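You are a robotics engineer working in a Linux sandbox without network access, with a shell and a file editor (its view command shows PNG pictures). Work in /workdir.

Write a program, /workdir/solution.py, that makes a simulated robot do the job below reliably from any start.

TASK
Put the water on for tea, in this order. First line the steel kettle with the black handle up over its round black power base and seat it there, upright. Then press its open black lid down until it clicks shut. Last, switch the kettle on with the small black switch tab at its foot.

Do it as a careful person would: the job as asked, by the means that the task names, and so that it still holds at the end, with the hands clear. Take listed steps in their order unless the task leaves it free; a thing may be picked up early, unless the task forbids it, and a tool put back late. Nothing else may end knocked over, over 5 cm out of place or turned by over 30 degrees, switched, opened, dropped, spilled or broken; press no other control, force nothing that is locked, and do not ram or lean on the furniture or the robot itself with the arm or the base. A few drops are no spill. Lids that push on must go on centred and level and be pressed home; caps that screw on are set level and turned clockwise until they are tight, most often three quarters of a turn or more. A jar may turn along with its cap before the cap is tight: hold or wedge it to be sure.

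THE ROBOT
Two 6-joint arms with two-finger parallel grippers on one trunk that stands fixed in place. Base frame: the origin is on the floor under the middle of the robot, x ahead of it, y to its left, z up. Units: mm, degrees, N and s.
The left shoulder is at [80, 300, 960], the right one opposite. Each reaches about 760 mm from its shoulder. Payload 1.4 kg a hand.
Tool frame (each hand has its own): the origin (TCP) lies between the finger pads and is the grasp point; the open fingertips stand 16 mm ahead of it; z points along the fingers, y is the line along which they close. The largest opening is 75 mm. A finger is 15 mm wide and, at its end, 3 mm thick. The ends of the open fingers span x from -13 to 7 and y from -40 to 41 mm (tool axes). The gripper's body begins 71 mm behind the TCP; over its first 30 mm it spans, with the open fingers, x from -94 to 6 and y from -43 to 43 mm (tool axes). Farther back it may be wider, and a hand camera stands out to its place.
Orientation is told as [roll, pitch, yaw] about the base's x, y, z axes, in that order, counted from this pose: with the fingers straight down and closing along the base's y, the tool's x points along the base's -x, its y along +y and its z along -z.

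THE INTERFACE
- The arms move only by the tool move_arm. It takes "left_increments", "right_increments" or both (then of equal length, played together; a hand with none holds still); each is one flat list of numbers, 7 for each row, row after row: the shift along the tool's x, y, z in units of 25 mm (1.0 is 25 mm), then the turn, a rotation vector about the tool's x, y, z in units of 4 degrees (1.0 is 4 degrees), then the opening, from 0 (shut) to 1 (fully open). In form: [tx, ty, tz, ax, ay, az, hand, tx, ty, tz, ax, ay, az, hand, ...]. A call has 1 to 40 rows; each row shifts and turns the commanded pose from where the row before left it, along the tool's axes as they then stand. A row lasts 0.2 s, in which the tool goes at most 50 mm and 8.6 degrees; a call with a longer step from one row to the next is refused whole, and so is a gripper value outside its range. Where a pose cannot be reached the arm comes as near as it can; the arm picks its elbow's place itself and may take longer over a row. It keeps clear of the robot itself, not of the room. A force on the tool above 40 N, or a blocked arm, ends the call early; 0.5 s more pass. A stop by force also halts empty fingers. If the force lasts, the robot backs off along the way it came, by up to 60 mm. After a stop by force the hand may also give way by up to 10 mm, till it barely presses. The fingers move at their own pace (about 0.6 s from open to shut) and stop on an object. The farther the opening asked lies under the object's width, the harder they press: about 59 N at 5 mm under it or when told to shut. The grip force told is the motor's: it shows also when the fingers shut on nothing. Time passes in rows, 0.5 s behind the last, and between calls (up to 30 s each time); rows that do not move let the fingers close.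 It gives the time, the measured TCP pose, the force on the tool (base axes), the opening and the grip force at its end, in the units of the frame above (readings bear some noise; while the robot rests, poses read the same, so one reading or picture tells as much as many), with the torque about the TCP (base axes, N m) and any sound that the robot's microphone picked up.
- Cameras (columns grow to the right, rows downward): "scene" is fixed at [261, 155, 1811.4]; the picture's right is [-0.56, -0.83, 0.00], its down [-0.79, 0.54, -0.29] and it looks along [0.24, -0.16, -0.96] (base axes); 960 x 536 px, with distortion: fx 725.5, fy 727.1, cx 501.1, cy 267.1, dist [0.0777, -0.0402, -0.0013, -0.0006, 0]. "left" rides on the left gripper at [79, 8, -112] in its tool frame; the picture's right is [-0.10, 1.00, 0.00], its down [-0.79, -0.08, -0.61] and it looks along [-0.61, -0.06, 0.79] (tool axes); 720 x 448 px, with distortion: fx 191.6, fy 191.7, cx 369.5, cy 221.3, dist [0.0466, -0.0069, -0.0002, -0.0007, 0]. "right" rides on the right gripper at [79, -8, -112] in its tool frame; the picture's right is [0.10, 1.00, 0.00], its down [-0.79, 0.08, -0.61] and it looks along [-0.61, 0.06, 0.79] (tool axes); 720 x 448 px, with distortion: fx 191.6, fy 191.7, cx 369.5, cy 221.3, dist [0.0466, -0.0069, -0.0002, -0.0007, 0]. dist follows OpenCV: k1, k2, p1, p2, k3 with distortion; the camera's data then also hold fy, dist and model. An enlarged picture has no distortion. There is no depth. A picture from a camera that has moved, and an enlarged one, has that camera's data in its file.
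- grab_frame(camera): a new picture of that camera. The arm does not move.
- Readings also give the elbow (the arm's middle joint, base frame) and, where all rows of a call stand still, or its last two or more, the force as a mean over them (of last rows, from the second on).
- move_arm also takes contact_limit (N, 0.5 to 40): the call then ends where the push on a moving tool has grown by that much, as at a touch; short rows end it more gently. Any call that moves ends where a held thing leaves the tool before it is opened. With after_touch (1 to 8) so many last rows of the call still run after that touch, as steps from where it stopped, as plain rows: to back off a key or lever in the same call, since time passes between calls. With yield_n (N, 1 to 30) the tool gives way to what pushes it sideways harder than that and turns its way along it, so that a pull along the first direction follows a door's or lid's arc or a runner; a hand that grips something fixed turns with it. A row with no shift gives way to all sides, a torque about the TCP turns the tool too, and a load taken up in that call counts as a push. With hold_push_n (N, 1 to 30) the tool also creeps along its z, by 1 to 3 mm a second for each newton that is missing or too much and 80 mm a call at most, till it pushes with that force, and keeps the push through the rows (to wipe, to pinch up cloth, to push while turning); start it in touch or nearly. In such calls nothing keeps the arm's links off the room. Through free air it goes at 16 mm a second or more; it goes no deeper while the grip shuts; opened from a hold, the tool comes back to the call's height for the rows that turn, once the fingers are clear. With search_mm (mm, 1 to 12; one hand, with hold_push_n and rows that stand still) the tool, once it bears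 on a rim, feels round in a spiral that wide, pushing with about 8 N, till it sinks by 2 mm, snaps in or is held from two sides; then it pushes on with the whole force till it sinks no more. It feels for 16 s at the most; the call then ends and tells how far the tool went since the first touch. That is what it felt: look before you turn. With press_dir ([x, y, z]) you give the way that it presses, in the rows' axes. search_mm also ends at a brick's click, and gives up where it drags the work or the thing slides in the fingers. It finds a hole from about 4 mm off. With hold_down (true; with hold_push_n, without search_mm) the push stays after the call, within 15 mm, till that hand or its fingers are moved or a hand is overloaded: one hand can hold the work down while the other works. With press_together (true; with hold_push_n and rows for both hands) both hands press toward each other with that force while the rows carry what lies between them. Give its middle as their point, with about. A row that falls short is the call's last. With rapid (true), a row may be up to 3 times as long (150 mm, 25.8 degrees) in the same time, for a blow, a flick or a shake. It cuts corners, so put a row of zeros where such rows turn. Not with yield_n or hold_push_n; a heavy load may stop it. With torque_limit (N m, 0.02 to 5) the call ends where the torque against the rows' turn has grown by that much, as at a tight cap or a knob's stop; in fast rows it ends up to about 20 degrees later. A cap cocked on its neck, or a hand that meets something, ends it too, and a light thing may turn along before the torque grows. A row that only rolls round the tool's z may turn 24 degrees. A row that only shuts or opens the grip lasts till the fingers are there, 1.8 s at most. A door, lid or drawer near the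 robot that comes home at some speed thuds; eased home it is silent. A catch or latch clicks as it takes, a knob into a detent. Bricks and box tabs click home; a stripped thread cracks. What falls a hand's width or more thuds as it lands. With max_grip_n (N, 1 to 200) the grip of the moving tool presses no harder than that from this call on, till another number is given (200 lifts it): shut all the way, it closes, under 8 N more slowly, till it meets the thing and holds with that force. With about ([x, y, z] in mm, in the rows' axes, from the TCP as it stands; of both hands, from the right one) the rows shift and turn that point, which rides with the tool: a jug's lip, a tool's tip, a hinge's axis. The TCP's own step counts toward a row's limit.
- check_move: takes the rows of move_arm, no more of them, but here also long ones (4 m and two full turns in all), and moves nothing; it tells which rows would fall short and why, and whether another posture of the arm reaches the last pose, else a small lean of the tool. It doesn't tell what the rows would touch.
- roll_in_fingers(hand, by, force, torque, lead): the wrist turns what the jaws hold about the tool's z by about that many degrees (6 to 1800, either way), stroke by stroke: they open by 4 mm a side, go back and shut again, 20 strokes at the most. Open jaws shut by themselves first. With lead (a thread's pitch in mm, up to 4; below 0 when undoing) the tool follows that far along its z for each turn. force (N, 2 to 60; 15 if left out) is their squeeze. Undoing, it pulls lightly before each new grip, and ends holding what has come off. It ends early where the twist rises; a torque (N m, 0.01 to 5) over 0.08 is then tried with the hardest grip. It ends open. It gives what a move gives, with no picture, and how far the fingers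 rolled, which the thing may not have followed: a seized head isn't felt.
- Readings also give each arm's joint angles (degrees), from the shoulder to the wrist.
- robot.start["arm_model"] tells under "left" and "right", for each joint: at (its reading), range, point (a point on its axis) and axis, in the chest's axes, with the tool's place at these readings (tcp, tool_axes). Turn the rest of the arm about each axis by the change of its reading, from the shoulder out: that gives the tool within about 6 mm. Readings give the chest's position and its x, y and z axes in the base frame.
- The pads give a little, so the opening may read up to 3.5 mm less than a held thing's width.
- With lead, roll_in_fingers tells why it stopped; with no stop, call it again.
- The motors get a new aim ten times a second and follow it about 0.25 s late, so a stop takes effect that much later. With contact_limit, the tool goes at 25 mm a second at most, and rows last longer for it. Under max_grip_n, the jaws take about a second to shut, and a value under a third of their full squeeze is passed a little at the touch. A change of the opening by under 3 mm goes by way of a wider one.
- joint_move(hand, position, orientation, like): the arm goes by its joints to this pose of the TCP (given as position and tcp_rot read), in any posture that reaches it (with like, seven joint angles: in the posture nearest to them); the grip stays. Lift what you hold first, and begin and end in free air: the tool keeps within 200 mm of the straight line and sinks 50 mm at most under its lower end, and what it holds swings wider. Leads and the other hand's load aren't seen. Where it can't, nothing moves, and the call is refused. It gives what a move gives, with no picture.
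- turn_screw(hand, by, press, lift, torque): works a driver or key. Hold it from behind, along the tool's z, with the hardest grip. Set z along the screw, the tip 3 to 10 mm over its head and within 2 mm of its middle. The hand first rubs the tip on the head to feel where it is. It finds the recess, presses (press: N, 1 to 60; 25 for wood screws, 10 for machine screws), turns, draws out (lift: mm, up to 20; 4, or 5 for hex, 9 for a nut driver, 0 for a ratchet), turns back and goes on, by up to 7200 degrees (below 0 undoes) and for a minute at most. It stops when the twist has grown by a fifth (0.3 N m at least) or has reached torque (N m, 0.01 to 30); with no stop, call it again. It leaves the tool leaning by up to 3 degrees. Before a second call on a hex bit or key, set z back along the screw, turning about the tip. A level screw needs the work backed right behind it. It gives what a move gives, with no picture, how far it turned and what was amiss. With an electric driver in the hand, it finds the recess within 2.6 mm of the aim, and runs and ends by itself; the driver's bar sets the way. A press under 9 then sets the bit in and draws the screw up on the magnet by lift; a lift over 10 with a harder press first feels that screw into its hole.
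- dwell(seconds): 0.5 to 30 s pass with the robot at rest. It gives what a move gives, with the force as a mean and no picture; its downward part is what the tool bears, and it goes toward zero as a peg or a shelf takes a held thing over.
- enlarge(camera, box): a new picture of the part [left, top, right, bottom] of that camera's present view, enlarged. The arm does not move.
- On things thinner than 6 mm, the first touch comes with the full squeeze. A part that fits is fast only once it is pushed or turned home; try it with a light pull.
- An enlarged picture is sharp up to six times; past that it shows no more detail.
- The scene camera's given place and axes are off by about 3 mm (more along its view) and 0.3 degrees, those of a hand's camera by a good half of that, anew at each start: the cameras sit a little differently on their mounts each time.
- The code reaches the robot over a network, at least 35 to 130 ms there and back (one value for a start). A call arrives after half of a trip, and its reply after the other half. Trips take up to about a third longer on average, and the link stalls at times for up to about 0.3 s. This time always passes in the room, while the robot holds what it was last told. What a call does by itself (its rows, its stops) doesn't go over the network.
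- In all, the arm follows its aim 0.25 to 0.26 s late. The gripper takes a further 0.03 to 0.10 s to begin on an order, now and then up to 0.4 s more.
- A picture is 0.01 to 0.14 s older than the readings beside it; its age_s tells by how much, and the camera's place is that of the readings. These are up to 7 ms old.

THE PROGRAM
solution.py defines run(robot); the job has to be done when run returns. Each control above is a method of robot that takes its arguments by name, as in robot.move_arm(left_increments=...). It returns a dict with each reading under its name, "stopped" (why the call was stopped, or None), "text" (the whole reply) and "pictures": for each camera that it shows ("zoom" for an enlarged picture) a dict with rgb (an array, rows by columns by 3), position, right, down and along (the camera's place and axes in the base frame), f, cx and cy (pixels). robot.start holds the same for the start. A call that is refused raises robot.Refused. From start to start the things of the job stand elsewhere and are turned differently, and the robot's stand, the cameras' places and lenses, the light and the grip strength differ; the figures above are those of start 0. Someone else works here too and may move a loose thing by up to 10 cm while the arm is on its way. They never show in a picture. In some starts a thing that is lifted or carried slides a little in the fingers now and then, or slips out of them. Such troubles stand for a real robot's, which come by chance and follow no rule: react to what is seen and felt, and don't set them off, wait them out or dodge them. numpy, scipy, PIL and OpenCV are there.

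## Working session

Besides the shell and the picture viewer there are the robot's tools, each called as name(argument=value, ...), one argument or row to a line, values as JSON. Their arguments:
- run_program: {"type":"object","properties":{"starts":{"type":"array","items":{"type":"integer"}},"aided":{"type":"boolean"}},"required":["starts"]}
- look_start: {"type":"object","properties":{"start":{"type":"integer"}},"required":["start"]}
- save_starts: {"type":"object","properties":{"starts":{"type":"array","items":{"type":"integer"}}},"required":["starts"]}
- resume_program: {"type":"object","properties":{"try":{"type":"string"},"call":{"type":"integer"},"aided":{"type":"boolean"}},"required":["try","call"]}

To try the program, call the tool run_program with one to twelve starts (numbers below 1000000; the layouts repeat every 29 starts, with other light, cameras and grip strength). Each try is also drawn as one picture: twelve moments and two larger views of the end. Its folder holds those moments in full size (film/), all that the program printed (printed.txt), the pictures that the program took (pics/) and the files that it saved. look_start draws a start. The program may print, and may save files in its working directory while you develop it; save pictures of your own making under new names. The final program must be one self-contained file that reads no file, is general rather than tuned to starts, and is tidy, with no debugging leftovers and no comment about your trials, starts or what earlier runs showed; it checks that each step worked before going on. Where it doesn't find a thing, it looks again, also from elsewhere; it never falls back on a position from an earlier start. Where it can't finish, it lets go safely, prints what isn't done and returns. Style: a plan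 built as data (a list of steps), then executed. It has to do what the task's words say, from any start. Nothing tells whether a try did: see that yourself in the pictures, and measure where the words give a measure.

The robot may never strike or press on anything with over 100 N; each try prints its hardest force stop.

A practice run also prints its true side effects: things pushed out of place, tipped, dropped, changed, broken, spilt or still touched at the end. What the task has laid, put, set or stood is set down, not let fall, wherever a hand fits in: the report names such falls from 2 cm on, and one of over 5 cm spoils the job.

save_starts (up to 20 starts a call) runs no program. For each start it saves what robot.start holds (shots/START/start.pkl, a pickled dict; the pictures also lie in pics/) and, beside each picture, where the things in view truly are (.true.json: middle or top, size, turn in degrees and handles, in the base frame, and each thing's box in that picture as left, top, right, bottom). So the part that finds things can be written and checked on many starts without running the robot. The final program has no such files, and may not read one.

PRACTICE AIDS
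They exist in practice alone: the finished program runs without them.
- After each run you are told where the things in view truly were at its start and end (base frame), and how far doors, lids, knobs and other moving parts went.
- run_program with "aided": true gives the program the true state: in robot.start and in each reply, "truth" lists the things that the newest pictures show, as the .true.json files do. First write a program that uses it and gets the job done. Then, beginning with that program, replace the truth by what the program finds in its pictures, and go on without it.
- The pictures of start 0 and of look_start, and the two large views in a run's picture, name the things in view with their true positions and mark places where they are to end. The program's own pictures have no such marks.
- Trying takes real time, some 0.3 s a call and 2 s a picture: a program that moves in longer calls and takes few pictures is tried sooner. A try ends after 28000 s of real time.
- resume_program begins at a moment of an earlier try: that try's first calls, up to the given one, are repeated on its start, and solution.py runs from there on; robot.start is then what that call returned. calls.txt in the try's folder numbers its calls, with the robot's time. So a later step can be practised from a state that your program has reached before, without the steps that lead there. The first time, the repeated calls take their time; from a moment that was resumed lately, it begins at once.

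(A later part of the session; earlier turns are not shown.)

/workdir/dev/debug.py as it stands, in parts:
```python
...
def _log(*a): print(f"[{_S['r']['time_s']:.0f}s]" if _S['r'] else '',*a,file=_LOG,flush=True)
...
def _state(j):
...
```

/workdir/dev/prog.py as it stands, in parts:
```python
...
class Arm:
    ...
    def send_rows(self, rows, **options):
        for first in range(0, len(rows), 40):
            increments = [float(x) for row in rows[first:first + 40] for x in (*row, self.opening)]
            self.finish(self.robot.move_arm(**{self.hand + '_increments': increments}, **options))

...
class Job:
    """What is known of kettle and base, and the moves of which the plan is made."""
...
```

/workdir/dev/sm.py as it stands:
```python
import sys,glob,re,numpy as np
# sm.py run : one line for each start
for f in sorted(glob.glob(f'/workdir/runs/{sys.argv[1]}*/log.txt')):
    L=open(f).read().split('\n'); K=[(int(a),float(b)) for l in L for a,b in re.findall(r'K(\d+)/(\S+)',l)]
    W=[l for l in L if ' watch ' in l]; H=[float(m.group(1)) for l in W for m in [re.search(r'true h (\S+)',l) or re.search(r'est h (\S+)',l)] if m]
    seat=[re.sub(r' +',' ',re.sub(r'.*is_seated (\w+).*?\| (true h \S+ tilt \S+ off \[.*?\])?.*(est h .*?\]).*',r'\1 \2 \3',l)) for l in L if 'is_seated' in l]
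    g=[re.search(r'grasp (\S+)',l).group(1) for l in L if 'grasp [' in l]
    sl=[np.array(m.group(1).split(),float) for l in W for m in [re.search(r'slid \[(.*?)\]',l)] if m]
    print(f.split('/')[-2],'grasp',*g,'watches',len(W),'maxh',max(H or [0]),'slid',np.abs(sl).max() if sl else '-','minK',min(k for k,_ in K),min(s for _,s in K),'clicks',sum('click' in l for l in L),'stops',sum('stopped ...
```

run_program(
  starts=[70,75,73,91,92,93,94,95],
  aided=true,
)

```text
start 70: the program ran to its end; ended at 222 s after 219 calls; force stops 0; side effects: none; picture: runs/053_start70/film.png
truly, at the start (base frame, mm): kettle middle [507.0, 47.0, 858.0], turned -147.0 degrees; kettle base top [726.0, 223.0, 777.0], turned 121.0 degrees; kettle lid middle [489.0, 34.0, 1016.0], turned to 81.8 degrees (shut 0.0, open 82.0); kettle switch middle [434.0, 114.0, 782.0], turned to 0.0 degrees (shut 0.0, open 14.0); gym card middle [669.0, -132.0, 761.0], turned -130.0 degrees; kettle base middle [726.0, 223.0, 771.0], turned -149.0 degrees; library card middle [722.0, -185.0, 761.0], turned -135.0 degrees; old drive middle [799.0, -247.0, 765.0], turned -50.0 degrees
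truly, at the end (base frame, mm): kettle middle [701.0, 202.0, 874.0], turned -141.0 degrees; kettle lid middle [724.0, 219.0, 975.0], turned to -0.0 degrees (shut 0.0, open 82.0); kettle switch middle [623.0, 262.0, 789.0], turned to 14.0 degrees (shut 0.0, open 14.0); kettle base middle [726.0, 223.0, 771.0], turned -149.0 degrees; card shredder middle [834.0, -14.0, 860.0], turned -45.0 degrees
truly, parts that move: kettle lid turns from 0 (shut) to 82 (open) degrees: 81.8 at the start, -0 to 81.9 on the way, -0 at the end; kettle switch turns from 0 (shut) to 14 (open) degrees: 0 at the start, 0 to 14 on the way, 14 at the end; card shredder power button slides from 0 (shut) to 2 (open) mm: -0 at the start, -0 to -0 on the way, -0 at the end
While trying to seat the kettle on its base: the kettle has slid in the fingers.
The kettle is on its base, shut and switched on.

start 75: the program ran to its end; ended at 123 s after 112 calls; force stops 0; side effects: none; picture: runs/053_start75/film.png
truly, at the start (base frame, mm): kettle middle [546.0, -67.0, 858.0], turned -135.0 degrees; kettle base top [690.0, 211.0, 777.0], turned 40.0 degrees; kettle lid middle [531.0, -83.0, 1016.0], turned to 81.8 degrees (shut 0.0, open 82.0); kettle switch middle [461.0, -16.0, 782.0], turned to 0.0 degrees (shut 0.0, open 14.0); gym card middle [664.0, -197.0, 761.0], turned -130.0 degrees; kettle base middle [690.0, 211.0, 771.0], turned 130.0 degrees; library card middle [717.0, -250.0, 761.0], turned -135.0 degrees; old drive middle [799.0, -318.0, 765.0], turned -50.0 degrees; card shredder power button middle [822.0, -182.0, 930.0], slid to -0.0 (shut 0.0, open 2.0)
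truly, at the end (base frame, mm): kettle middle [667.0, 192.0, 874.0], turned -142.0 degrees; kettle lid middle [689.0, 208.0, 975.0], turned to -0.0 degrees (shut 0.0, open 82.0); kettle switch middle [590.0, 252.0, 789.0], turned to 14.0 degrees (shut 0.0, open 14.0); kettle base middle [690.0, 211.0, 771.0], turned 130.0 degrees; gym card middle [664.0, -197.0, 761.0], turned -130.0 degrees; library card middle [717.0, -250.0, 761.0], turned -135.0 degrees
truly, parts that move: kettle lid turns from 0 (shut) to 82 (open) degrees: 81.8 at the start, -0 to 82 on the way, -0 at the end; kettle switch turns from 0 (shut) to 14 (open) degrees: 0 at the start, 0 to 14 on the way, 14 at the end; card shredder power button slides from 0 (shut) to 2 (open) mm: -0 at the start, -0 to -0 on the way, -0 at the end; drive dock erase button slides from 0 (shut) to 2 (open) mm: -0 at the start, -0 to -0 on the way, -0 at the end
The kettle is on its base, shut and switched on.

start 73: the program ran to its end; ended at 223 s after 230 calls; force stops 0; side effects: none; picture: runs/053_start73/film.png
truly, at the start (base frame, mm): kettle middle [517.0, 24.0, 858.0], turned 131.0 degrees; kettle base top [683.0, 240.0, 777.0], turned -122.0 degrees; kettle lid middle [502.0, 40.0, 1016.0], turned to 81.8 degrees (shut 0.0, open 82.0); kettle switch middle [574.0, 105.0, 782.0], turned to 0.0 degrees (shut 0.0, open 14.0); kettle base middle [683.0, 240.0, 771.0], turned -32.0 degrees; gym card middle [677.0, -65.0, 761.0], turned -130.0 degrees; library card middle [730.0, -118.0, 761.0], turned -135.0 degrees; old drive middle [799.0, -247.0, 765.0], turned -50.0 degrees
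truly, at the end (base frame, mm): kettle middle [658.0, 217.0, 874.0], turned -141.0 degrees; kettle lid middle [680.0, 235.0, 975.0], turned to -0.0 degrees (shut 0.0, open 82.0); kettle switch middle [579.0, 277.0, 789.0], turned to 14.0 degrees (shut 0.0, open 14.0); kettle base middle [683.0, 240.0, 771.0], turned -32.0 degrees
truly, parts that move: kettle lid turns from 0 (shut) to 82 (open) degrees: 81.8 at the start, -0 to 81.9 on the way, -0 at the end; kettle switch turns from 0 (shut) to 14 (open) degrees: 0 at the start, 0 to 14 on the way, 14 at the end; card shredder power button slides from 0 (shut) to 2 (open) mm: -0 at the start, -0 to -0 on the way, -0 at the end
While trying to seat the kettle on its base: the kettle has slid in the fingers.
The kettle is on its base, shut and switched on.

start 91: the program ran to its end; ended at 139 s after 118 calls; force stops 0; side effects: none; picture: runs/053_start91/film.png
truly, at the start (base frame, mm): kettle middle [486.0, -35.0, 858.0], turned -167.0 degrees; kettle base top [706.0, 142.0, 777.0], turned 51.0 degrees; kettle lid middle [465.0, -41.0, 1016.0], turned to 81.8 degrees (shut 0.0, open 82.0); kettle switch middle [440.0, 53.0, 782.0], turned to 0.0 degrees (shut 0.0, open 14.0); gym card middle [651.0, -162.0, 761.0], turned -130.0 degrees; library card middle [704.0, -215.0, 761.0], turned -135.0 degrees; kettle base middle [706.0, 142.0, 771.0], turned 141.0 degrees; old drive middle [764.0, -354.0, 765.0], turned -50.0 degrees; card shredder power button middle [787.0, -217.0, 930.0], slid to -0.0 (shut 0.0, open 2.0); card shredder middle [799.0, -120.0, 860.0], turned -45.0 degrees
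truly, at the end (base frame, mm): kettle middle [679.0, 124.0, 874.0], turned -148.0 degrees; kettle lid middle [703.0, 138.0, 975.0], turned to -0.0 degrees (shut 0.0, open 82.0); kettle switch middle [608.0, 192.0, 789.0], turned to 14.0 degrees (shut 0.0, open 14.0); kettle base middle [706.0, 142.0, 771.0], turned 141.0 degrees; gym card middle [651.0, -162.0, 761.0], turned -130.0 degrees; old drive middle [764.0, -354.0, 765.0], turned -50.0 degrees; library card middle [704.0, -215.0, 761.0], turned -135.0 degrees; card shredder middle [799.0, -120.0, 860.0], turned -45.0 degrees
truly, parts that move: kettle lid turns from 0 (shut) to 82 (open) degrees: 81.8 at the start, -0 to 81.8 on the way, -0 at the end; kettle switch turns from 0 (shut) to 14 (open) degrees: 0 at the start, 0 to 14 on the way, 14 at the end; card shredder power button slides from 0 (shut) to 2 (open) mm: -0 at the start, -0 to -0 on the way, -0 at the end
The kettle is on its base, shut and switched on.

start 92: the program ran to its end; ended at 126 s after 125 calls; force stops 0; side effects: none; picture: runs/053_start92/film.png
truly, at the start (base frame, mm): kettle middle [587.0, 16.0, 858.0], turned -138.0 degrees; kettle base top [720.0, 215.0, 777.0], turned -139.0 degrees; kettle lid middle [571.0, 1.0, 1016.0], turned to 81.8 degrees (shut 0.0, open 82.0); kettle switch middle [504.0, 72.0, 782.0], turned to 0.0 degrees (shut 0.0, open 14.0); kettle base middle [720.0, 215.0, 771.0], turned -49.0 degrees; gym card middle [701.0, -112.0, 761.0], turned -130.0 degrees; library card middle [754.0, -165.0, 761.0], turned -135.0 degrees
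truly, at the end (base frame, mm): kettle middle [695.0, 197.0, 874.0], turned -141.0 degrees; kettle lid middle [717.0, 214.0, 975.0], turned to -0.0 degrees (shut 0.0, open 82.0); kettle switch middle [617.0, 257.0, 789.0], turned to 14.0 degrees (shut 0.0, open 14.0); kettle base middle [720.0, 215.0, 771.0], turned -49.0 degrees
truly, parts that move: kettle lid turns from 0 (shut) to 82 (open) degrees: 81.8 at the start, -0 to 81.9 on the way, -0 at the end; kettle switch turns from 0 (shut) to 14 (open) degrees: 0 at the start, 0 to 14 on the way, 14 at the end; card shredder power button slides from 0 (shut) to 2 (open) mm: -0 at the start, -0 to -0 on the way, -0 at the end
The kettle is on its base, shut and switched on.

start 93: the program ran to its end; ended at 136 s after 116 calls; force stops 0; side effects: none; picture: runs/053_start93/film.png
truly, at the start (base frame, mm): kettle middle [509.0, -57.0, 858.0], turned -135.0 degrees; kettle base top [727.0, 113.0, 777.0], turned -133.0 degrees; kettle lid middle [494.0, -73.0, 1016.0], turned to 81.8 degrees (shut 0.0, open 82.0); kettle switch middle [424.0, -6.0, 782.0], turned to 0.0 degrees (shut 0.0, open 14.0); gym card middle [626.0, -187.0, 761.0], turned -130.0 degrees; library card middle [680.0, -240.0, 761.0], turned -135.0 degrees; old drive middle [764.0, -354.0, 765.0], turned -50.0 degrees; kettle base middle [727.0, 113.0, 771.0], turned -43.0 degrees; card shredder power button middle [787.0, -217.0, 930.0], slid to -0.0 (shut 0.0, open 2.0); card shredder middle [799.0, -120.0, 860.0], turned -45.0 degrees
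truly, at the end (base frame, mm): kettle middle [697.0, 95.0, 874.0], turned -149.0 degrees; kettle lid middle [721.0, 109.0, 975.0], turned to -0.0 degrees (shut 0.0, open 82.0); kettle switch middle [628.0, 165.0, 789.0], turned to 14.0 degrees (shut 0.0, open 14.0); kettle base middle [727.0, 113.0, 771.0], turned -43.0 degrees; gym card middle [626.0, -187.0, 761.0], turned -130.0 degrees; library card middle [680.0, -240.0, 761.0], turned -135.0 degrees; card shredder middle [799.0, -120.0, 860.0], turned -45.0 degrees; old drive middle [764.0, -354.0, 765.0], turned -50.0 degrees
truly, parts that move: kettle lid turns from 0 (shut) to 82 (open) degrees: 81.8 at the start, -0 to 81.9 on the way, -0 at the end; kettle switch turns from 0 (shut) to 14 (open) degrees: 0 at the start, 0 to 14 on the way, 14 at the end; card shredder power button slides from 0 (shut) to 2 (open) mm: -0 at the start, -0 to -0 on the way, -0 at the end; drive dock erase button slides from 0 (shut) to 2 (open) mm: -0 at the start, -0 to -0 on the way, -0 at the end
The kettle is on its base, shut and switched on.

start 94: the program ran to its end; ended at 143 s after 114 calls; force stops 0; side effects: none; picture: runs/053_start94/film.png
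truly, at the start (base frame, mm): kettle middle [512.0, -93.0, 858.0], turned 141.0 degrees; kettle base top [704.0, 52.0, 777.0], turned 111.0 degrees; kettle lid middle [495.0, -79.0, 1016.0], turned to 81.8 degrees (shut 0.0, open 82.0); kettle switch middle [554.0, -2.0, 782.0], turned to 0.0 degrees (shut 0.0, open 14.0); gym card middle [622.0, -226.0, 761.0], turned -130.0 degrees; library card middle [675.0, -279.0, 761.0], turned -135.0 degrees; kettle base middle [704.0, 52.0, 771.0], turned -159.0 degrees; old drive middle [799.0, -389.0, 765.0], turned -50.0 degrees; card shredder power button middle [822.0, -252.0, 930.0], slid to -0.0 (shut 0.0, open 2.0)
truly, at the end (base frame, mm): kettle middle [676.0, 37.0, 874.0], turned -155.0 degrees; kettle base top [704.0, 52.0, 777.0], turned 111.0 degrees; kettle lid middle [701.0, 48.0, 975.0], turned to -0.0 degrees (shut 0.0, open 82.0); kettle switch middle [614.0, 114.0, 789.0], turned to 14.0 degrees (shut 0.0, open 14.0); kettle base middle [704.0, 52.0, 771.0], turned -159.0 degrees; gym card middle [622.0, -226.0, 761.0], turned -130.0 degrees; library card middle [675.0, -279.0, 761.0], turned -135.0 degrees; card shredder middle [834.0, -156.0, 860.0], turned -45.0 degrees
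truly, parts that move: kettle lid turns from 0 (shut) to 82 (open) degrees: 81.8 at the start, -0 to 82 on the way, -0 at the end; kettle switch turns from 0 (shut) to 14 (open) degrees: 0 at the start, 0 to 14 on the way, 14 at the end; card shredder power button slides from 0 (shut) to 2 (open) mm: -0 at the start, -0 to -0 on the way, -0 at the end
The kettle is on its base, shut and switched on.

start 95: the program ran to its end; ended at 141 s after 118 calls; force stops 0; side effects: none; picture: runs/053_start95/film.png
truly, at the start (base frame, mm): kettle middle [555.0, -76.0, 858.0], turned -135.0 degrees; kettle base top [723.0, 160.0, 777.0], turned 48.0 degrees; kettle lid middle [540.0, -92.0, 1016.0], turned to 81.8 degrees (shut 0.0, open 82.0); kettle switch middle [469.0, -25.0, 782.0], turned to 0.0 degrees (shut 0.0, open 14.0); gym card middle [672.0, -206.0, 761.0], turned -130.0 degrees; library card middle [725.0, -259.0, 761.0], turned -135.0 degrees; kettle base middle [723.0, 160.0, 771.0], turned 138.0 degrees; old drive middle [799.0, -318.0, 765.0], turned -50.0 degrees; card shredder power button middle [822.0, -182.0, 930.0], slid to -0.0 (shut 0.0, open 2.0)
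truly, at the end (base frame, mm): kettle middle [697.0, 141.0, 874.0], turned -146.0 degrees; kettle lid middle [721.0, 156.0, 975.0], turned to -0.0 degrees (shut 0.0, open 82.0); kettle switch middle [624.0, 207.0, 789.0], turned to 14.0 degrees (shut 0.0, open 14.0); kettle base middle [723.0, 160.0, 771.0], turned 138.0 degrees; gym card middle [672.0, -206.0, 761.0], turned -130.0 degrees; library card middle [725.0, -259.0, 761.0], turned -135.0 degrees; card shredder middle [834.0, -85.0, 860.0], turned -45.0 degrees
truly, parts that move: kettle lid turns from 0 (shut) to 82 (open) degrees: 81.8 at the start, -0 to 82 on the way, -0 at the end; kettle switch turns from 0 (shut) to 14 (open) degrees: 0 at the start, 0 to 14 on the way, 14 at the end; card shredder power button slides from 0 (shut) to 2 (open) mm: -0 at the start, -0 to -0 on the way, -0 at the end; drive dock erase button slides from 0 (shut) to 2 (open) mm: -0 at the start, -0 to -0 on the way, -0 at the end
The kettle is on its base, shut and switched on.
```

```bash
cd /workdir; python3 dev/sm.py 053; grep -H -E "KIND|FAKED|TROUBLE" runs/053*/log.txt | cut -c1-170; cat dev/lg.py; python3 dev/lg.py 053_start70 0 150
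```

```text
053_start70 grasp [0] [0] watches 21 maxh 42.0 slid 34.8 minK 27 0.28 clicks 2 stops 0 refused 1 trouble 1 | False true h 0 tilt 0.2 off [-201. -172.7] est h 3 tilt 0.3/0.0 off [-201.5 -174.4] ; True true h 16 tilt 0.0 off [ 0.1 -1.6] est h 16 tilt 0.0/0.6 off [ 1. -0.2] [222s] real 394 cpu 65
053_start73 grasp [2] [0] [0] watches 19 maxh 42.0 slid 25.8 minK 26 0.25 clicks 2 stops 0 refused 0 trouble 1 | False true h 0 tilt 0.3 off [-183. -218.4] est h 1 tilt 0.4/0.0 off [-182.9 -221. ] ; True true h 16 tilt 0.1 off [-1. -2.8] est h 17 tilt 0.0/0.6 off [-0.6 -2.3] [223s] real 376 cpu 69
053_start75 grasp [0] watches 13 maxh 41.0 slid 2.2 minK 60 0.87 clicks 2 stops 0 refused 0 trouble 0 | True true h 16 tilt 0.2 off [2.1 0. ] est h 16 tilt 0.0/0.2 off [1.5 1. ] [123s] real 227 cpu 38
053_start91 grasp [0] watches 12 maxh 42.0 slid 3.0 minK 10 0.18 clicks 2 stops 0 refused 0 trouble 0 | True true h 16 tilt 0.1 off [-0.1 -1.7] est h 17 tilt 0.0/0.5 off [-0.7 -0.9] [139s] real 256 cpu 55
053_start92 grasp [0] watches 13 maxh 41.0 slid 2.6 minK 65 0.89 clicks 2 stops 0 refused 0 trouble 0 | True true h 16 tilt 0.1 off [0.1 1.5] est h 17 tilt 0.0/0.3 off [0.1 2. ] [126s] real 231 cpu 40
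053_start93 grasp [0] watches 13 maxh 42.0 slid 2.2 minK 55 0.77 clicks 2 stops 0 refused 0 trouble 0 | True true h 16 tilt 0.0 off [-3. -2.4] est h 17 tilt 0.0/0.6 off [-2.3 -1.4] [136s] real 241 cpu 57
053_start94 grasp [0] watches 11 maxh 45.0 slid 1.4 minK 20 0.18 clicks 2 stops 0 refused 0 trouble 0 | True true h 16 tilt 0.1 off [ 0.5 -1.6] est h 17 tilt 0.0/0.7 off [ 1.2 -0.6] [143s] real 255 cpu 57
053_start95 grasp [0] watches 13 maxh 41.0 slid 3.2 minK 26 0.49 clicks 2 stops 0 refused 0 trouble 0 | True true h 16 tilt 0.2 off [-0. -1.2] est h 17 tilt 0.0/0.6 off [ 1.5 -0.4] [141s] real 255 cpu 51
runs/053_start70/log.txt:[32s] KIND 4
runs/053_start70/log.txt:[52s] carry_kettle TROUBLE the kettle has slid in the fingers K27/0.28 K63/0.95 LID=0 K108/0.88 | true h 35 tilt 28.2 off [-192.3 -162.2] lid -0 
runs/053_start70/log.txt:[154s] FAKED base 210 90 0
runs/053_start73/log.txt:[24s] KIND 1
runs/053_start73/log.txt:[24s] FAKED kettle 325 90 20
runs/053_start73/log.txt:[97s] carry_kettle TROUBLE the kettle has slid in the fingers K28/0.37 K87/0.93 K95/0.94 | true h 22 tilt 17.3 off [-180.5 -218.8] lid 81 | est h
runs/053_start75/log.txt:[28s] KIND 3
runs/053_start75/log.txt:[48s] FAKED base 270 95 0
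runs/053_start91/log.txt:[26s] KIND 2
runs/053_start91/log.txt:[29s] FAKED kettle 157 78 4
runs/053_start92/log.txt:[29s] KIND 2
runs/053_start92/log.txt:[32s] FAKED kettle 168 39 -4
runs/053_start93/log.txt:[25s] KIND 3
runs/053_start93/log.txt:[42s] FAKED base 308 95 0
runs/053_start94/log.txt:[23s] KIND 1
runs/053_start94/log.txt:[23s] FAKED kettle 355 90 20
runs/053_start95/log.txt:[24s] KIND 2
runs/053_start95/log.txt:[27s] FAKED kettle 214 98 -11
import sys,glob,re
# lg.py run [from to] : compact log
t0=float(sys.argv[2]) if len(sys.argv)>2 else 0; t1=float(sys.argv[3]) if len(sys.argv)>3 else 1e9
for f in sorted(glob.glob(f'/workdir/runs/{sys.argv[1]}*/log.txt')):
    if re.search(r'start\d+$',sys.argv[1]) and not f.split('/')[-2]==sys.argv[1]: continue
    print('==',f.split('/')[-2])
    for l in open(f):
        m=re.match(r'\[(\d+)s\]',l)
        if m and not t0<=int(m.group(1))<=t1: continue
        l=re.sub(r' +',' ',l.strip()).replace('[ ','[').replace(' ]',']')
        l=re.sub(r' bias .*','',l); l=l.replace(' lid 82','').replace(' tilt ',' t').replace('true h ','T h').replace('est h ','E h').replace(' off ',' ').replace('/0.','/.')
        if l.split()[1]=='watch':
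            l=re.sub(r' \| hand .*? slid',' s',l).replace('watch ','w').replace('True','+').replace('False','-')
            l=re.sub(r' gap 2[4-6]\.\d','',l)
        elif l.split()[1] in('close_in','look_at_lid','lid_is_shut','press','press_tab','shut_lid','lamp_is_lit','leave_handle'): l=re.sub(r'\| E .*?\| hand','| hand',l)
        print(l)
== 053_start70
[1s] survey K109/.90 B69/.77 | T h-0 t0.2 [-192.7 -159.1] | E h-0 t0.5/.0 [-192.3 -159.1]
[1s] survey K126/.98 K110/.89 b67/.74 | T h-0 t0.2 [-192.7 -159.1] | E h4 t0.5/.0 [-193.3 -161.1]
[28s] REFUSED [40.1 -40.2 140.8 -25.3 120.8 66.6] [0. 0. 0.]
[32s] KIND 4
[32s] survey K109/.89 b64/.71 | T h-0 t0.2 [-192.7 -159.1] | E h4 t0.5/.0 [-193.3 -161.4]
[34s] approach | T h-0 t0.2 [-192.7 -159.1] | E h4 t0.5/.0 [-193.3 -161.4] grasp [0] q [54. 2. 156. -53. 132. 89.]
[38s] close_in K102/.94 K100/.93 | T h-0 t0.2 [-192.7 -159.1] | hand [135.5 -37.4 187.6]
[39s] close_in K103/.97 | T h-0 t0.2 [-192.7 -159.1] | hand [110.8 -13. 185.3]
[41s] close_in K93/.96 | T h-0 t0.2 [-192.7 -159.1] | hand [97.5 -0.5 179.3]
[44s] take_handle K97/.95 K101/.98 | T h-0 t0.2 [-193. -159.2] | E h13 t0.9/.0 [-194.2 -162.1] | hand [94.5 -2.4 177.6] slid [-1.5 1.3 -0.4] gap 25.8 F 52.6
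[47s] lift_kettle | T h14 t1.3 [-196.8 -160.9] | E h35 t1.2/.0 [-192.1 -160.6] | hand [94.6 -0.4 199.1] slid [-1.5 1.3 -0.4] gap 26.0 F 52.6
[47s] w+ K98/.96 K110/.99 b71/.79 | T h16 t1.3 [-196.7 -162.8] | E h18 t1.4/.0 [-196.2 -162.9] s [-2.2 2.4 -0.7] F 52.6
[48s] w+ K99/.96 K109/.99 b75/.83 | T h37 t0.7 [-193.9 -158.8] | E h37 t0.5/.0 [-193.7 -159.1] s [-2. 2.5 -0.6] F 53.2
[50s] w+ K96/.92 K109/.93 b65/.72 | T h38 t1.2 [-165.8 -136.8] | E h39 t1.5/.0 [-165.5 -137.] s [-0.5 3.5 2.4] F 52.7
[52s] carry_kettle TROUBLE the kettle has slid in the fingers K27/.28 K63/.95 LID=0 K108/.88 | T h35 t28.2 [-192.3 -162.2] lid -0 | E h32 t27.8/.0 [-192. -161.8] | hand [107.2 -0.5 169.] slid [-0.7 35.1 -1.1] gap 34.0 F 0.4
[52s] wK61/.95 K109/.89 | T h35 t28.2 [-192.3 -162.2] lid -0 | E h31 t27.9/.0 [-191.9 -161.8] s [-1.3 34.8 -1.8] gap 34.0 F 0.4
[52s] wK61/.95 K112/.90 | T h35 t28.1 [-192.2 -161.9] lid -0 | E h31 t27.9/.0 [-192. -161.9] s [-1.3 34.8 -1.8] gap 34.0 F 0.4
[76s] leave_handle K110/.90 K43/.66 K69/.96 | T h0 t0.2 [-201. -172.7] lid -0 | hand [162.7 -64.8 197.9]
[76s] put_down | T h0 t0.2 [-201. -172.7] lid -0 | E h-6 t0.2/.0 [-200.8 -169.4] | hand [162.7 -64.8 197.9]
[78s] let_go | T h0 t0.2 [-201. -172.7] lid -0 | E h-6 t0.2/.0 [-200.8 -169.4] | hand [162.1 -64.8 197.9]
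[78s] survey K115/1.00 b65/.72 | T h0 t0.2 [-201. -172.7] lid -0 | E h3 t0.3/.0 [-201.5 -174.4] | hand [162.1 -64.8 197.9]
[78s] is_seated False | T h0 t0.2 [-201. -172.7] lid -0 | E h3 t0.3/.0 [-201.5 -174.4] | hand [156.6 -60.8 202.7]
[79s] survey K115/1.00 b66/.73 | T h0 t0.2 [-201. -172.7] lid -0 | E h3 t0.3/.0 [-201.4 -174.9] | hand [156.6 -60.8 202.7]
[115s] lift_lid K125/.90 K52/.72 K52/.72 K52/.72 | T h0 t0.2 [-201. -172.7] | E h3 t0.3/.0 [-201.4 -174.9] | hand [154.1 -60. 266.7]
[115s] survey K107/.88 b68/.76 | T h0 t0.2 [-201. -172.7] | E h2 t0.4/.0 [-201.7 -175.] | hand [154.1 -60. 266.7]
[123s] survey K106/.87 b71/.79 | T h0 t0.2 [-201. -172.7] | E h2 t0.4/.0 [-201.8 -174.7] | hand [157.3 -130. 398.3]
[125s] approach | T h0 t0.2 [-201. -172.7] | E h2 t0.4/.0 [-201.8 -174.7] | hand [161.4 -78.1 186.9] grasp [0] q [62. 9. 147. -45. 147. 96.]
[129s] close_in K102/.93 K102/.95 | T h0 t0.2 [-201. -172.7] | hand [135.1 -37.4 188.6]
[131s] close_in K102/.97 | T h0 t0.2 [-201. -172.7] | hand [110.7 -13.5 183.8]
[132s] close_in K94/.97 | T h0 t0.2 [-201. -172.7] | hand [96.4 -0.4 179.8]
[135s] take_handle K99/.95 K88/.89 | T h-0 t0.2 [-202.4 -173.1] | E h9 t0.7/.0 [-203.2 -175.7] | hand [93.6 -2.4 177.7] slid [-1.2 1.1 -0.8] gap 25.4 F 53.5
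[138s] lift_kettle | T h14 t1.3 [-207.1 -173.8] | E h30 t1.0/.0 [-203.6 -174.2] | hand [94.5 -1.8 198.8] slid [-1.2 1.1 -0.8] gap 25.5 F 53.4
[138s] w+ K100/.96 K111/1.00 b71/.79 | T h14 t1.4 [-207.3 -174.8] | E h16 t1.4/.0 [-206.5 -174.6] s [-1.6 2.1 -0.9] F 53.4
[140s] w+ K99/.95 K109/1.00 b75/.83 | T h39 t0.5 [-205.2 -170.9] | E h39 t0.4/.0 [-205.1 -171.1] s [-1.5 1.9 -0.8] F 53.6
[143s] w+ K98/.94 K112/.98 b73/.81 | T h39 t0.8 [-178.3 -150.3] | E h39 t0.6/.0 [-178.5 -150.9] s [-1.6 2. -0.8] F 53.1
[145s] w+ K99/.94 K106/.96 b60/.75 | T h36 t0.6 [-153.6 -126.4] | E h37 t0.4/.0 [-153.3 -127.2] s [-1.5 2.1 -0.9] F 52.8
[146s] w+ K95/.92 K108/.99 b52/.75 | T h37 t0.5 [-126.6 -107.9] | E h39 t0.4/.0 [-126.9 -108.3] s [-1.5 2. -1.] F 53.1
[148s] w+ K98/.93 K103/.99 b45/.75 | T h39 t0.7 [-99.7 -86.5] | E h41 t0.5/.0 [-99.8 -87.7] s [-1.5 2. -0.8] F 53.1
[150s] w+ K95/.90 K94/.95 b38/.76 | T h36 t0.4 [-74.6 -66.1] | E h38 t0.4/.0 [-74.8 -66.7] s [-1.6 2.1 -0.9] F 53.5
```

```bash
cd /workdir; python3 dev/lg.py 053_start70 151 185 | cut -c1-170; python3 dev/lg.py 053_start73 20 130 | cut -c1-200;  python3 dev/lg.py 053_start91 26 62 | cut -c1-200; python3 dev/lg.py 053_start94 20 70 | cut -c1-200; python3 dev/lg.py 053_start95 24 60 | cut -c1-200
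```

```text
== 053_start70
[152s] w+ K96/.92 K108/.95 b22/.67 | T h36 t0.5 [-47.9 -45.1] | E h44 t0.5/.0 [-49.2 -45.8] s [-1.5 2.1 -0.9] F 53.1
[154s] w+ K98/.95 K121/.95 B18/.90 | T h31 t0.6 [-24.1 -22.6] | E h32 t0.6/.1 [-25.8 -23.9] s [-1.5 2. -0.9] F 52.9
[154s] FAKED base 210 90 0
[163s] w+ K98/.90 K116/.94 K99/.90 K110/1.00 K99/.90 K104/.99 K98/.89 K108/.99 K96/.90 K109/.98 B1/.02 B0/.00 B0/.00 b0/.00 B36/.80 | T h42 t0.9 [-73.4 -45.] | E h43 t0.7
[165s] w+ K99/.91 K113/.98 b25/.76 | T h38 t0.8 [-48.4 -32.2] | E h44 t0.7/.0 [-49.8 -33.5] s [-1.2 2.8 1.7] F 53.2
[166s] w+ K102/.95 K123/.96 B26/.96 | T h34 t1.0 [-20.1 -16.] | E h35 t0.8/.5 [-20.4 -15.4] s [-1.2 2.7 1.7] F 52.9
[168s] w+ K99/.96 K119/.96 B37/.90 | T h39 t0.6 [-0.1 -0.8] | E h38 t0.4/.6 [0.3 -0.] s [-1.2 2.7 1.6] F 53.2
[170s] w+ K101/.96 K115/.95 B38/.90 | T h20 t1.2 [-4.1 -1.5] | E h20 t1.3/.5 [-3.5 -0.6] s [-1.2 2.6 1.7] F 52.6
[172s] w+ K102/.96 K118/.95 B39/.89 | T h25 t0.4 [-0.4 0.2] | E h25 t0.5/.6 [-0.1 0.3] s [-1.2 2.7 1.8] F 52.9
[172s] carry_kettle | T h25 t0.4 [-0.4 0.2] | E h25 t0.5/.6 [-0.1 0.3] | hand [93. -2.4 178.] slid [-1.2 2.7 1.8] gap 25.4 F 52.9
[180s] set_down | T h16 t0.0 [0.1 -1.6] | E h8 t1.2/.6 [-3.6 -0.1] | hand [93. -2.4 178.]
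[183s] leave_handle K96/.94 | T h16 t0.0 [0.1 -1.6] | hand [164.3 -65.5 196.8]
[183s] w+ K102/.97 K150/.96 B42/.95 | T h16 t0.0 [0.1 -1.6] | E h16 t0.0/.6 [1. -0.2] | hand [163.2 -67.5 197.6]
[183s] is_seated True | T h16 t0.0 [0.1 -1.6] | E h16 t0.0/.6 [1. -0.2] | hand [163.2 -67.5 197.6]
== 053_start73
[24s] KIND 1
[24s] FAKED kettle 325 90 20
[24s] survey K26/.25 K120/.98 b80/.89 | T h0 t0.0 [-145.4 -240.3] | E h-1 t0.6/.0 [-144.4 -243.3]
[40s] approach | T h0 t0.0 [-145.4 -240.3] | E h-1 t0.6/.0 [-144.4 -243.3] grasp [2] q [59. 13. 145. -51. 143. -65.]
[44s] close_in K105/.97 K109/.99 | T h0 t0.0 [-145.4 -240.3] | hand [135.1 39.4 187.6]
[47s] close_in K104/.96 | T h0 t0.0 [-145.4 -240.3] | hand [109.2 14.9 184.6]
[52s] close_in K96/.93 K98/.95 | T h0 t0.0 [-145.4 -240.3] | hand [95.6 1. 179.6]
[54s] take_handle K100/.93 K100/.98 | T h-0 t0.1 [-146.9 -239.] | E h-1 t0.4/.0 [-145.5 -242.1] | hand [93.1 2.4 180.4] slid [1.3 1.8 1.] gap 25.4 F 55.5
[57s] lift_kettle | T h17 t0.9 [-148.1 -243.2] | E h26 t2.1/.0 [-142.3 -248.8] | hand [89.4 2.6 204.8] slid [1.3 1.8 1.] gap 25.4 F 55.6
[57s] wK101/.95 K101/.96 | T h18 t0.8 [-147.9 -243.2] | E h21 t1.4/.0 [-147. -246.] s [1.8 2.1 1.1] F 55.6
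[58s] wK103/.96 K93/.86 | T h23 t1.9 [-141.3 -250.1] | E h25 t2.3/.0 [-140.5 -252.3] s [1.7 2.5 0.9] F 56.1
[60s] wK103/.95 K100/.86 | T h21 t1.6 [-140.2 -245.2] | E h21 t1.8/.0 [-139. -247.2] s [1.7 2.4 1.] F 56.7
[62s] wK103/.95 K108/.91 | T h17 t2.4 [-143.6 -231.5] | E h14 t2.3/.0 [-142.4 -233.4] s [1.6 2.7 1.] F 56.0
[71s] set_down | T h-0 t0.1 [-145.2 -235.3] | E h-11 t1.8/.0 [-147.1 -233.7] | hand [93.3 2.8 180.1]
[74s] leave_handle K98/.99 | T h-0 t0.1 [-145.2 -235.3] | hand [167.2 61.6 193.1]
[74s] put_down | T h-0 t0.1 [-145.2 -235.3] | E h-11 t1.8/.0 [-147.1 -233.7] | hand [167.2 61.6 193.1]
[74s] survey K109/.89 b77/.86 | T h-0 t0.1 [-145.2 -235.3] | E h-2 t0.3/.0 [-144.6 -237.9] | hand [167.2 61.6 193.1]
[81s] survey K111/.89 b81/.90 | T h-0 t0.1 [-145.2 -235.3] | E h-2 t0.3/.0 [-144.7 -238.1] | hand [248. 0.1 447.6]
[84s] approach | T h-0 t0.1 [-145.2 -235.3] | E h-2 t0.3/.0 [-144.7 -238.1] | hand [158.4 -62.3 194.9] grasp [0] q [1. 18. 134. -36. 25. 55.]
[88s] close_in K106/.97 K101/.96 | T h-0 t0.1 [-145.2 -235.3] | hand [135.6 -41.5 189.8]
[89s] close_in K100/.95 | T h-0 t0.1 [-145.2 -235.3] | hand [111.1 -13.9 182.5]
[92s] close_in K90/.96 | T h-0 t0.1 [-145.2 -235.3] | hand [96.5 0.1 180.]
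[94s] take_handle K95/.93 K84/.87 | T h0 t0.1 [-146.3 -235.9] | E h-1 t0.3/.0 [-146.3 -238.7] | hand [94. -3. 178.4] slid [-1.8 1.4 -1.1] gap 25.8 F 56.1
[97s] lift_kettle | T h19 t15.4 [-178.8 -219.4] | E h57 t8.1/.0 [-114.7 -240.4] | hand [83.8 -6.1 221.7] slid [-1.8 1.4 -1.1] gap 41.0 F 5.4
[97s] carry_kettle TROUBLE the kettle has slid in the fingers K28/.37 K87/.93 K95/.94 | T h22 t17.3 [-180.5 -218.8] lid 81 | E h19 t17.2/.0 [-180.3 -221.] | hand [102.8 -0.4 175.9] slid [-4.6 24.4 0.5
[97s] wK90/.91 K93/.94 | T h22 t17.3 [-180.5 -218.8] | E h19 t17.2/.0 [-180.5 -220.8] s [-4.8 25.7 0.8] gap 41.0 F 5.4
[97s] wK91/.92 K95/.95 | T h22 t17.3 [-180.5 -218.8] | E h18 t17.3/.0 [-180.6 -221.] s [-4.8 25.8 0.8] gap 41.0 F 5.4
[120s] leave_handle K82/.94 K76/.93 | T h0 t0.3 [-183. -218.4] | hand [164.4 -64.2 197.5]
[120s] put_down | T h0 t0.3 [-183. -218.4] | E h-6 t0.1/.0 [-179.9 -218.7] | hand [164.4 -64.2 197.5]
[122s] let_go | T h0 t0.3 [-183. -218.4] | E h-6 t0.1/.0 [-179.9 -218.7] | hand [164.4 -63.9 198.3]
[122s] survey K126/.95 b78/.87 | T h0 t0.3 [-183. -218.4] | E h1 t0.4/.0 [-182.9 -221.] | hand [164.4 -63.9 198.3]
[122s] is_seated False | T h0 t0.3 [-183. -218.4] | E h1 t0.4/.0 [-182.9 -221.] | hand [176.3 -69.4 207.5]
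[123s] survey K124/.95 b80/.89 | T h0 t0.3 [-183. -218.4] | E h1 t0.4/.0 [-182.8 -221.2] | hand [176.3 -69.4 207.5]
[127s] survey K126/.95 b77/.86 | T h0 t0.3 [-183. -218.4] | E h1 t0.4/.0 [-182.6 -221.2] | hand [222.9 -40.8 379.2]
[129s] approach | T h0 t0.3 [-183. -218.4] | E h1 t0.4/.0 [-182.6 -221.2] | hand [163.3 -63.7 198.3] grasp [0] q [-0. 8. 148. -42. 26. 58.]
== 053_start91
[26s] KIND 2
[26s] survey K122/.95 b54/.60 | T h0 t0.3 [-189.3 -170.6] | E h4 t0.5/.0 [-190.2 -169.]
[29s] approach | T h0 t0.3 [-189.3 -170.6] | E h4 t0.5/.0 [-190.2 -169.] grasp [0] q [47. 4. 157. -59. 106. 82.]
[29s] FAKED kettle 157 78 4
[41s] close_in K71/.69 K55/.48 K108/.92 K99/.97 K108/.98 | T h0 t0.3 [-189.3 -170.6] | hand [133.8 -37.6 190.9]
[45s] close_in K99/.97 | T h0 t0.3 [-188.9 -170.6] | hand [112.4 -13.6 183.9]
[47s] close_in K96/.95 | T h0 t0.3 [-188.9 -170.6] | hand [96.6 -1.5 179.8]
[49s] take_handle K96/.96 K10/.18 K92/.95 | T h-0 t0.2 [-190.6 -170.2] | E h5 t0.6/.0 [-191.7 -169.] | hand [93.8 -3.7 176.2] slid [-2.1 2.6 -2.2] gap 25.7 F 58.3
== 053_start94
[23s] KIND 1
[23s] FAKED kettle 355 90 20
[23s] survey K20/.18 K136/.97 b72/.80 | T h-0 t0.0 [-167.4 -164.6] | E h-1 t0.3/.0 [-166.3 -166.3]
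[40s] approach | T h-0 t0.0 [-167.4 -164.6] | E h-1 t0.3/.0 [-166.3 -166.3] grasp [0] q [12. 30. 112. -22. 22. 52.]
[45s] close_in K97/.82 K92/.83 | T h-0 t0.0 [-167.4 -164.6] | hand [136.1 -35.4 193.3]
[48s] close_in K83/.80 K83/.80 K85/.83 | T h-0 t0.0 [-167.4 -164.6] | hand [111.5 -13.2 185.2]
[56s] close_in K82/.85 | T h-0 t0.0 [-167.4 -164.6] | hand [96.9 0.2 180.3]
[58s] take_handle K86/.83 K89/.97 | T h0 t0.1 [-167.9 -164.8] | E h-2 t0.3/.0 [-166.9 -167.] | hand [94.8 -2. 178.] slid [-0.8 0.7 -0.2] gap 25.1 F 54.6
[61s] lift_kettle | T h10 t1.1 [-171.9 -162.6] | E h15 t0.2/.0 [-166.8 -167.4] | hand [95.2 -2.2 194.7] slid [-0.8 0.7 -0.2] gap 25.1 F 54.9
[61s] w+ K80/.79 K80/.79 K81/.79 K94/.99 b63/.70 | T h12 t1.2 [-171.3 -163.1] | E h11 t1.4/.0 [-169.8 -164.3] s [-1. 1.2 -0.3] F 54.9
[70s] w+ K87/.84 K98/.96 b63/.70 | T h38 t0.9 [-170. -162.4] | E h40 t0.5/.0 [-168.7 -164.3] s [-1. 1.3 -0.3] F 55.1
== 053_start95
[24s] KIND 2
[24s] survey K133/1.00 b77/.86 | T h-0 t0.1 [-146. -213.6] | E h-0 t0.2/.0 [-145.7 -216.1]
[27s] approach | T h-0 t0.1 [-146. -213.6] | E h-0 t0.2/.0 [-145.7 -216.1] grasp [0] q [64. 33. 108. -28. 153. 100.]
[27s] FAKED kettle 214 98 -11
[38s] close_in K46/.51 K51/.61 K115/.98 K97/.95 | T h-0 t0.1 [-146. -213.6] | hand [136.2 -38.9 192.7]
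[41s] close_in K103/.94 | T h-0 t0.1 [-146. -213.6] | hand [109.9 -15.4 182.8]
[44s] close_in K95/.96 | T h-0 t0.1 [-146. -213.6] | hand [97.4 -0.8 179.5]
[46s] take_handle K102/.97 K26/.49 K88/.99 | T h-0 t0.1 [-146. -213.6] | E h-2 t0.1/.0 [-145.6 -216.4] | hand [97.1 -1.6 177.7] slid [-0.7 0.5 -0.] gap 25.9 F 50.1
```

```bash
cd /workdir; cp dev/prog.py dev/prog_v6.py; cat > dev/exp3.py <<'E'

# experiment: loosen the grip once during the carry, to practise the recovery
_X=dict(n=0,weak=False,at=None)
_sk=Job.shift_kettle
def _k(j,goal,touching=False):
    if _X['at'] is None:
        g=np.random.default_rng(int(abs(j.robot.start['left_position'][0]*1000+j.robot.start['right_position'][1]*770)))
        _X['at']=g.integers(4,12); _X['F']=float(g.choice([1,3,5.7])); _log('will loosen at',_X['at'],_X['F'])
    if _X['weak']:
        _X['weak']=False; j.arm.send_rows([np.zeros(6)]*3,max_grip_n=200); _log('grip back',j.arm.gap)
    if sys._getframe(1).f_code.co_name in ('carry_kettle','set_down'):
        _X['n']+=1
        if _X['n']==_X['at']:
            _X['weak']=True
            with suppress(Stopped): j.arm.send_rows([np.zeros(6)],max_grip_n=_X['F'])
            _log('LOOSENED',j.arm.gap,_state(j))
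    return _sk(j,goal,touching)
Job.shift_kettle=_k
E
cat dev/prog.py dev/debug.py dev/exp3.py > solution.py
```

```text
(no output)
```

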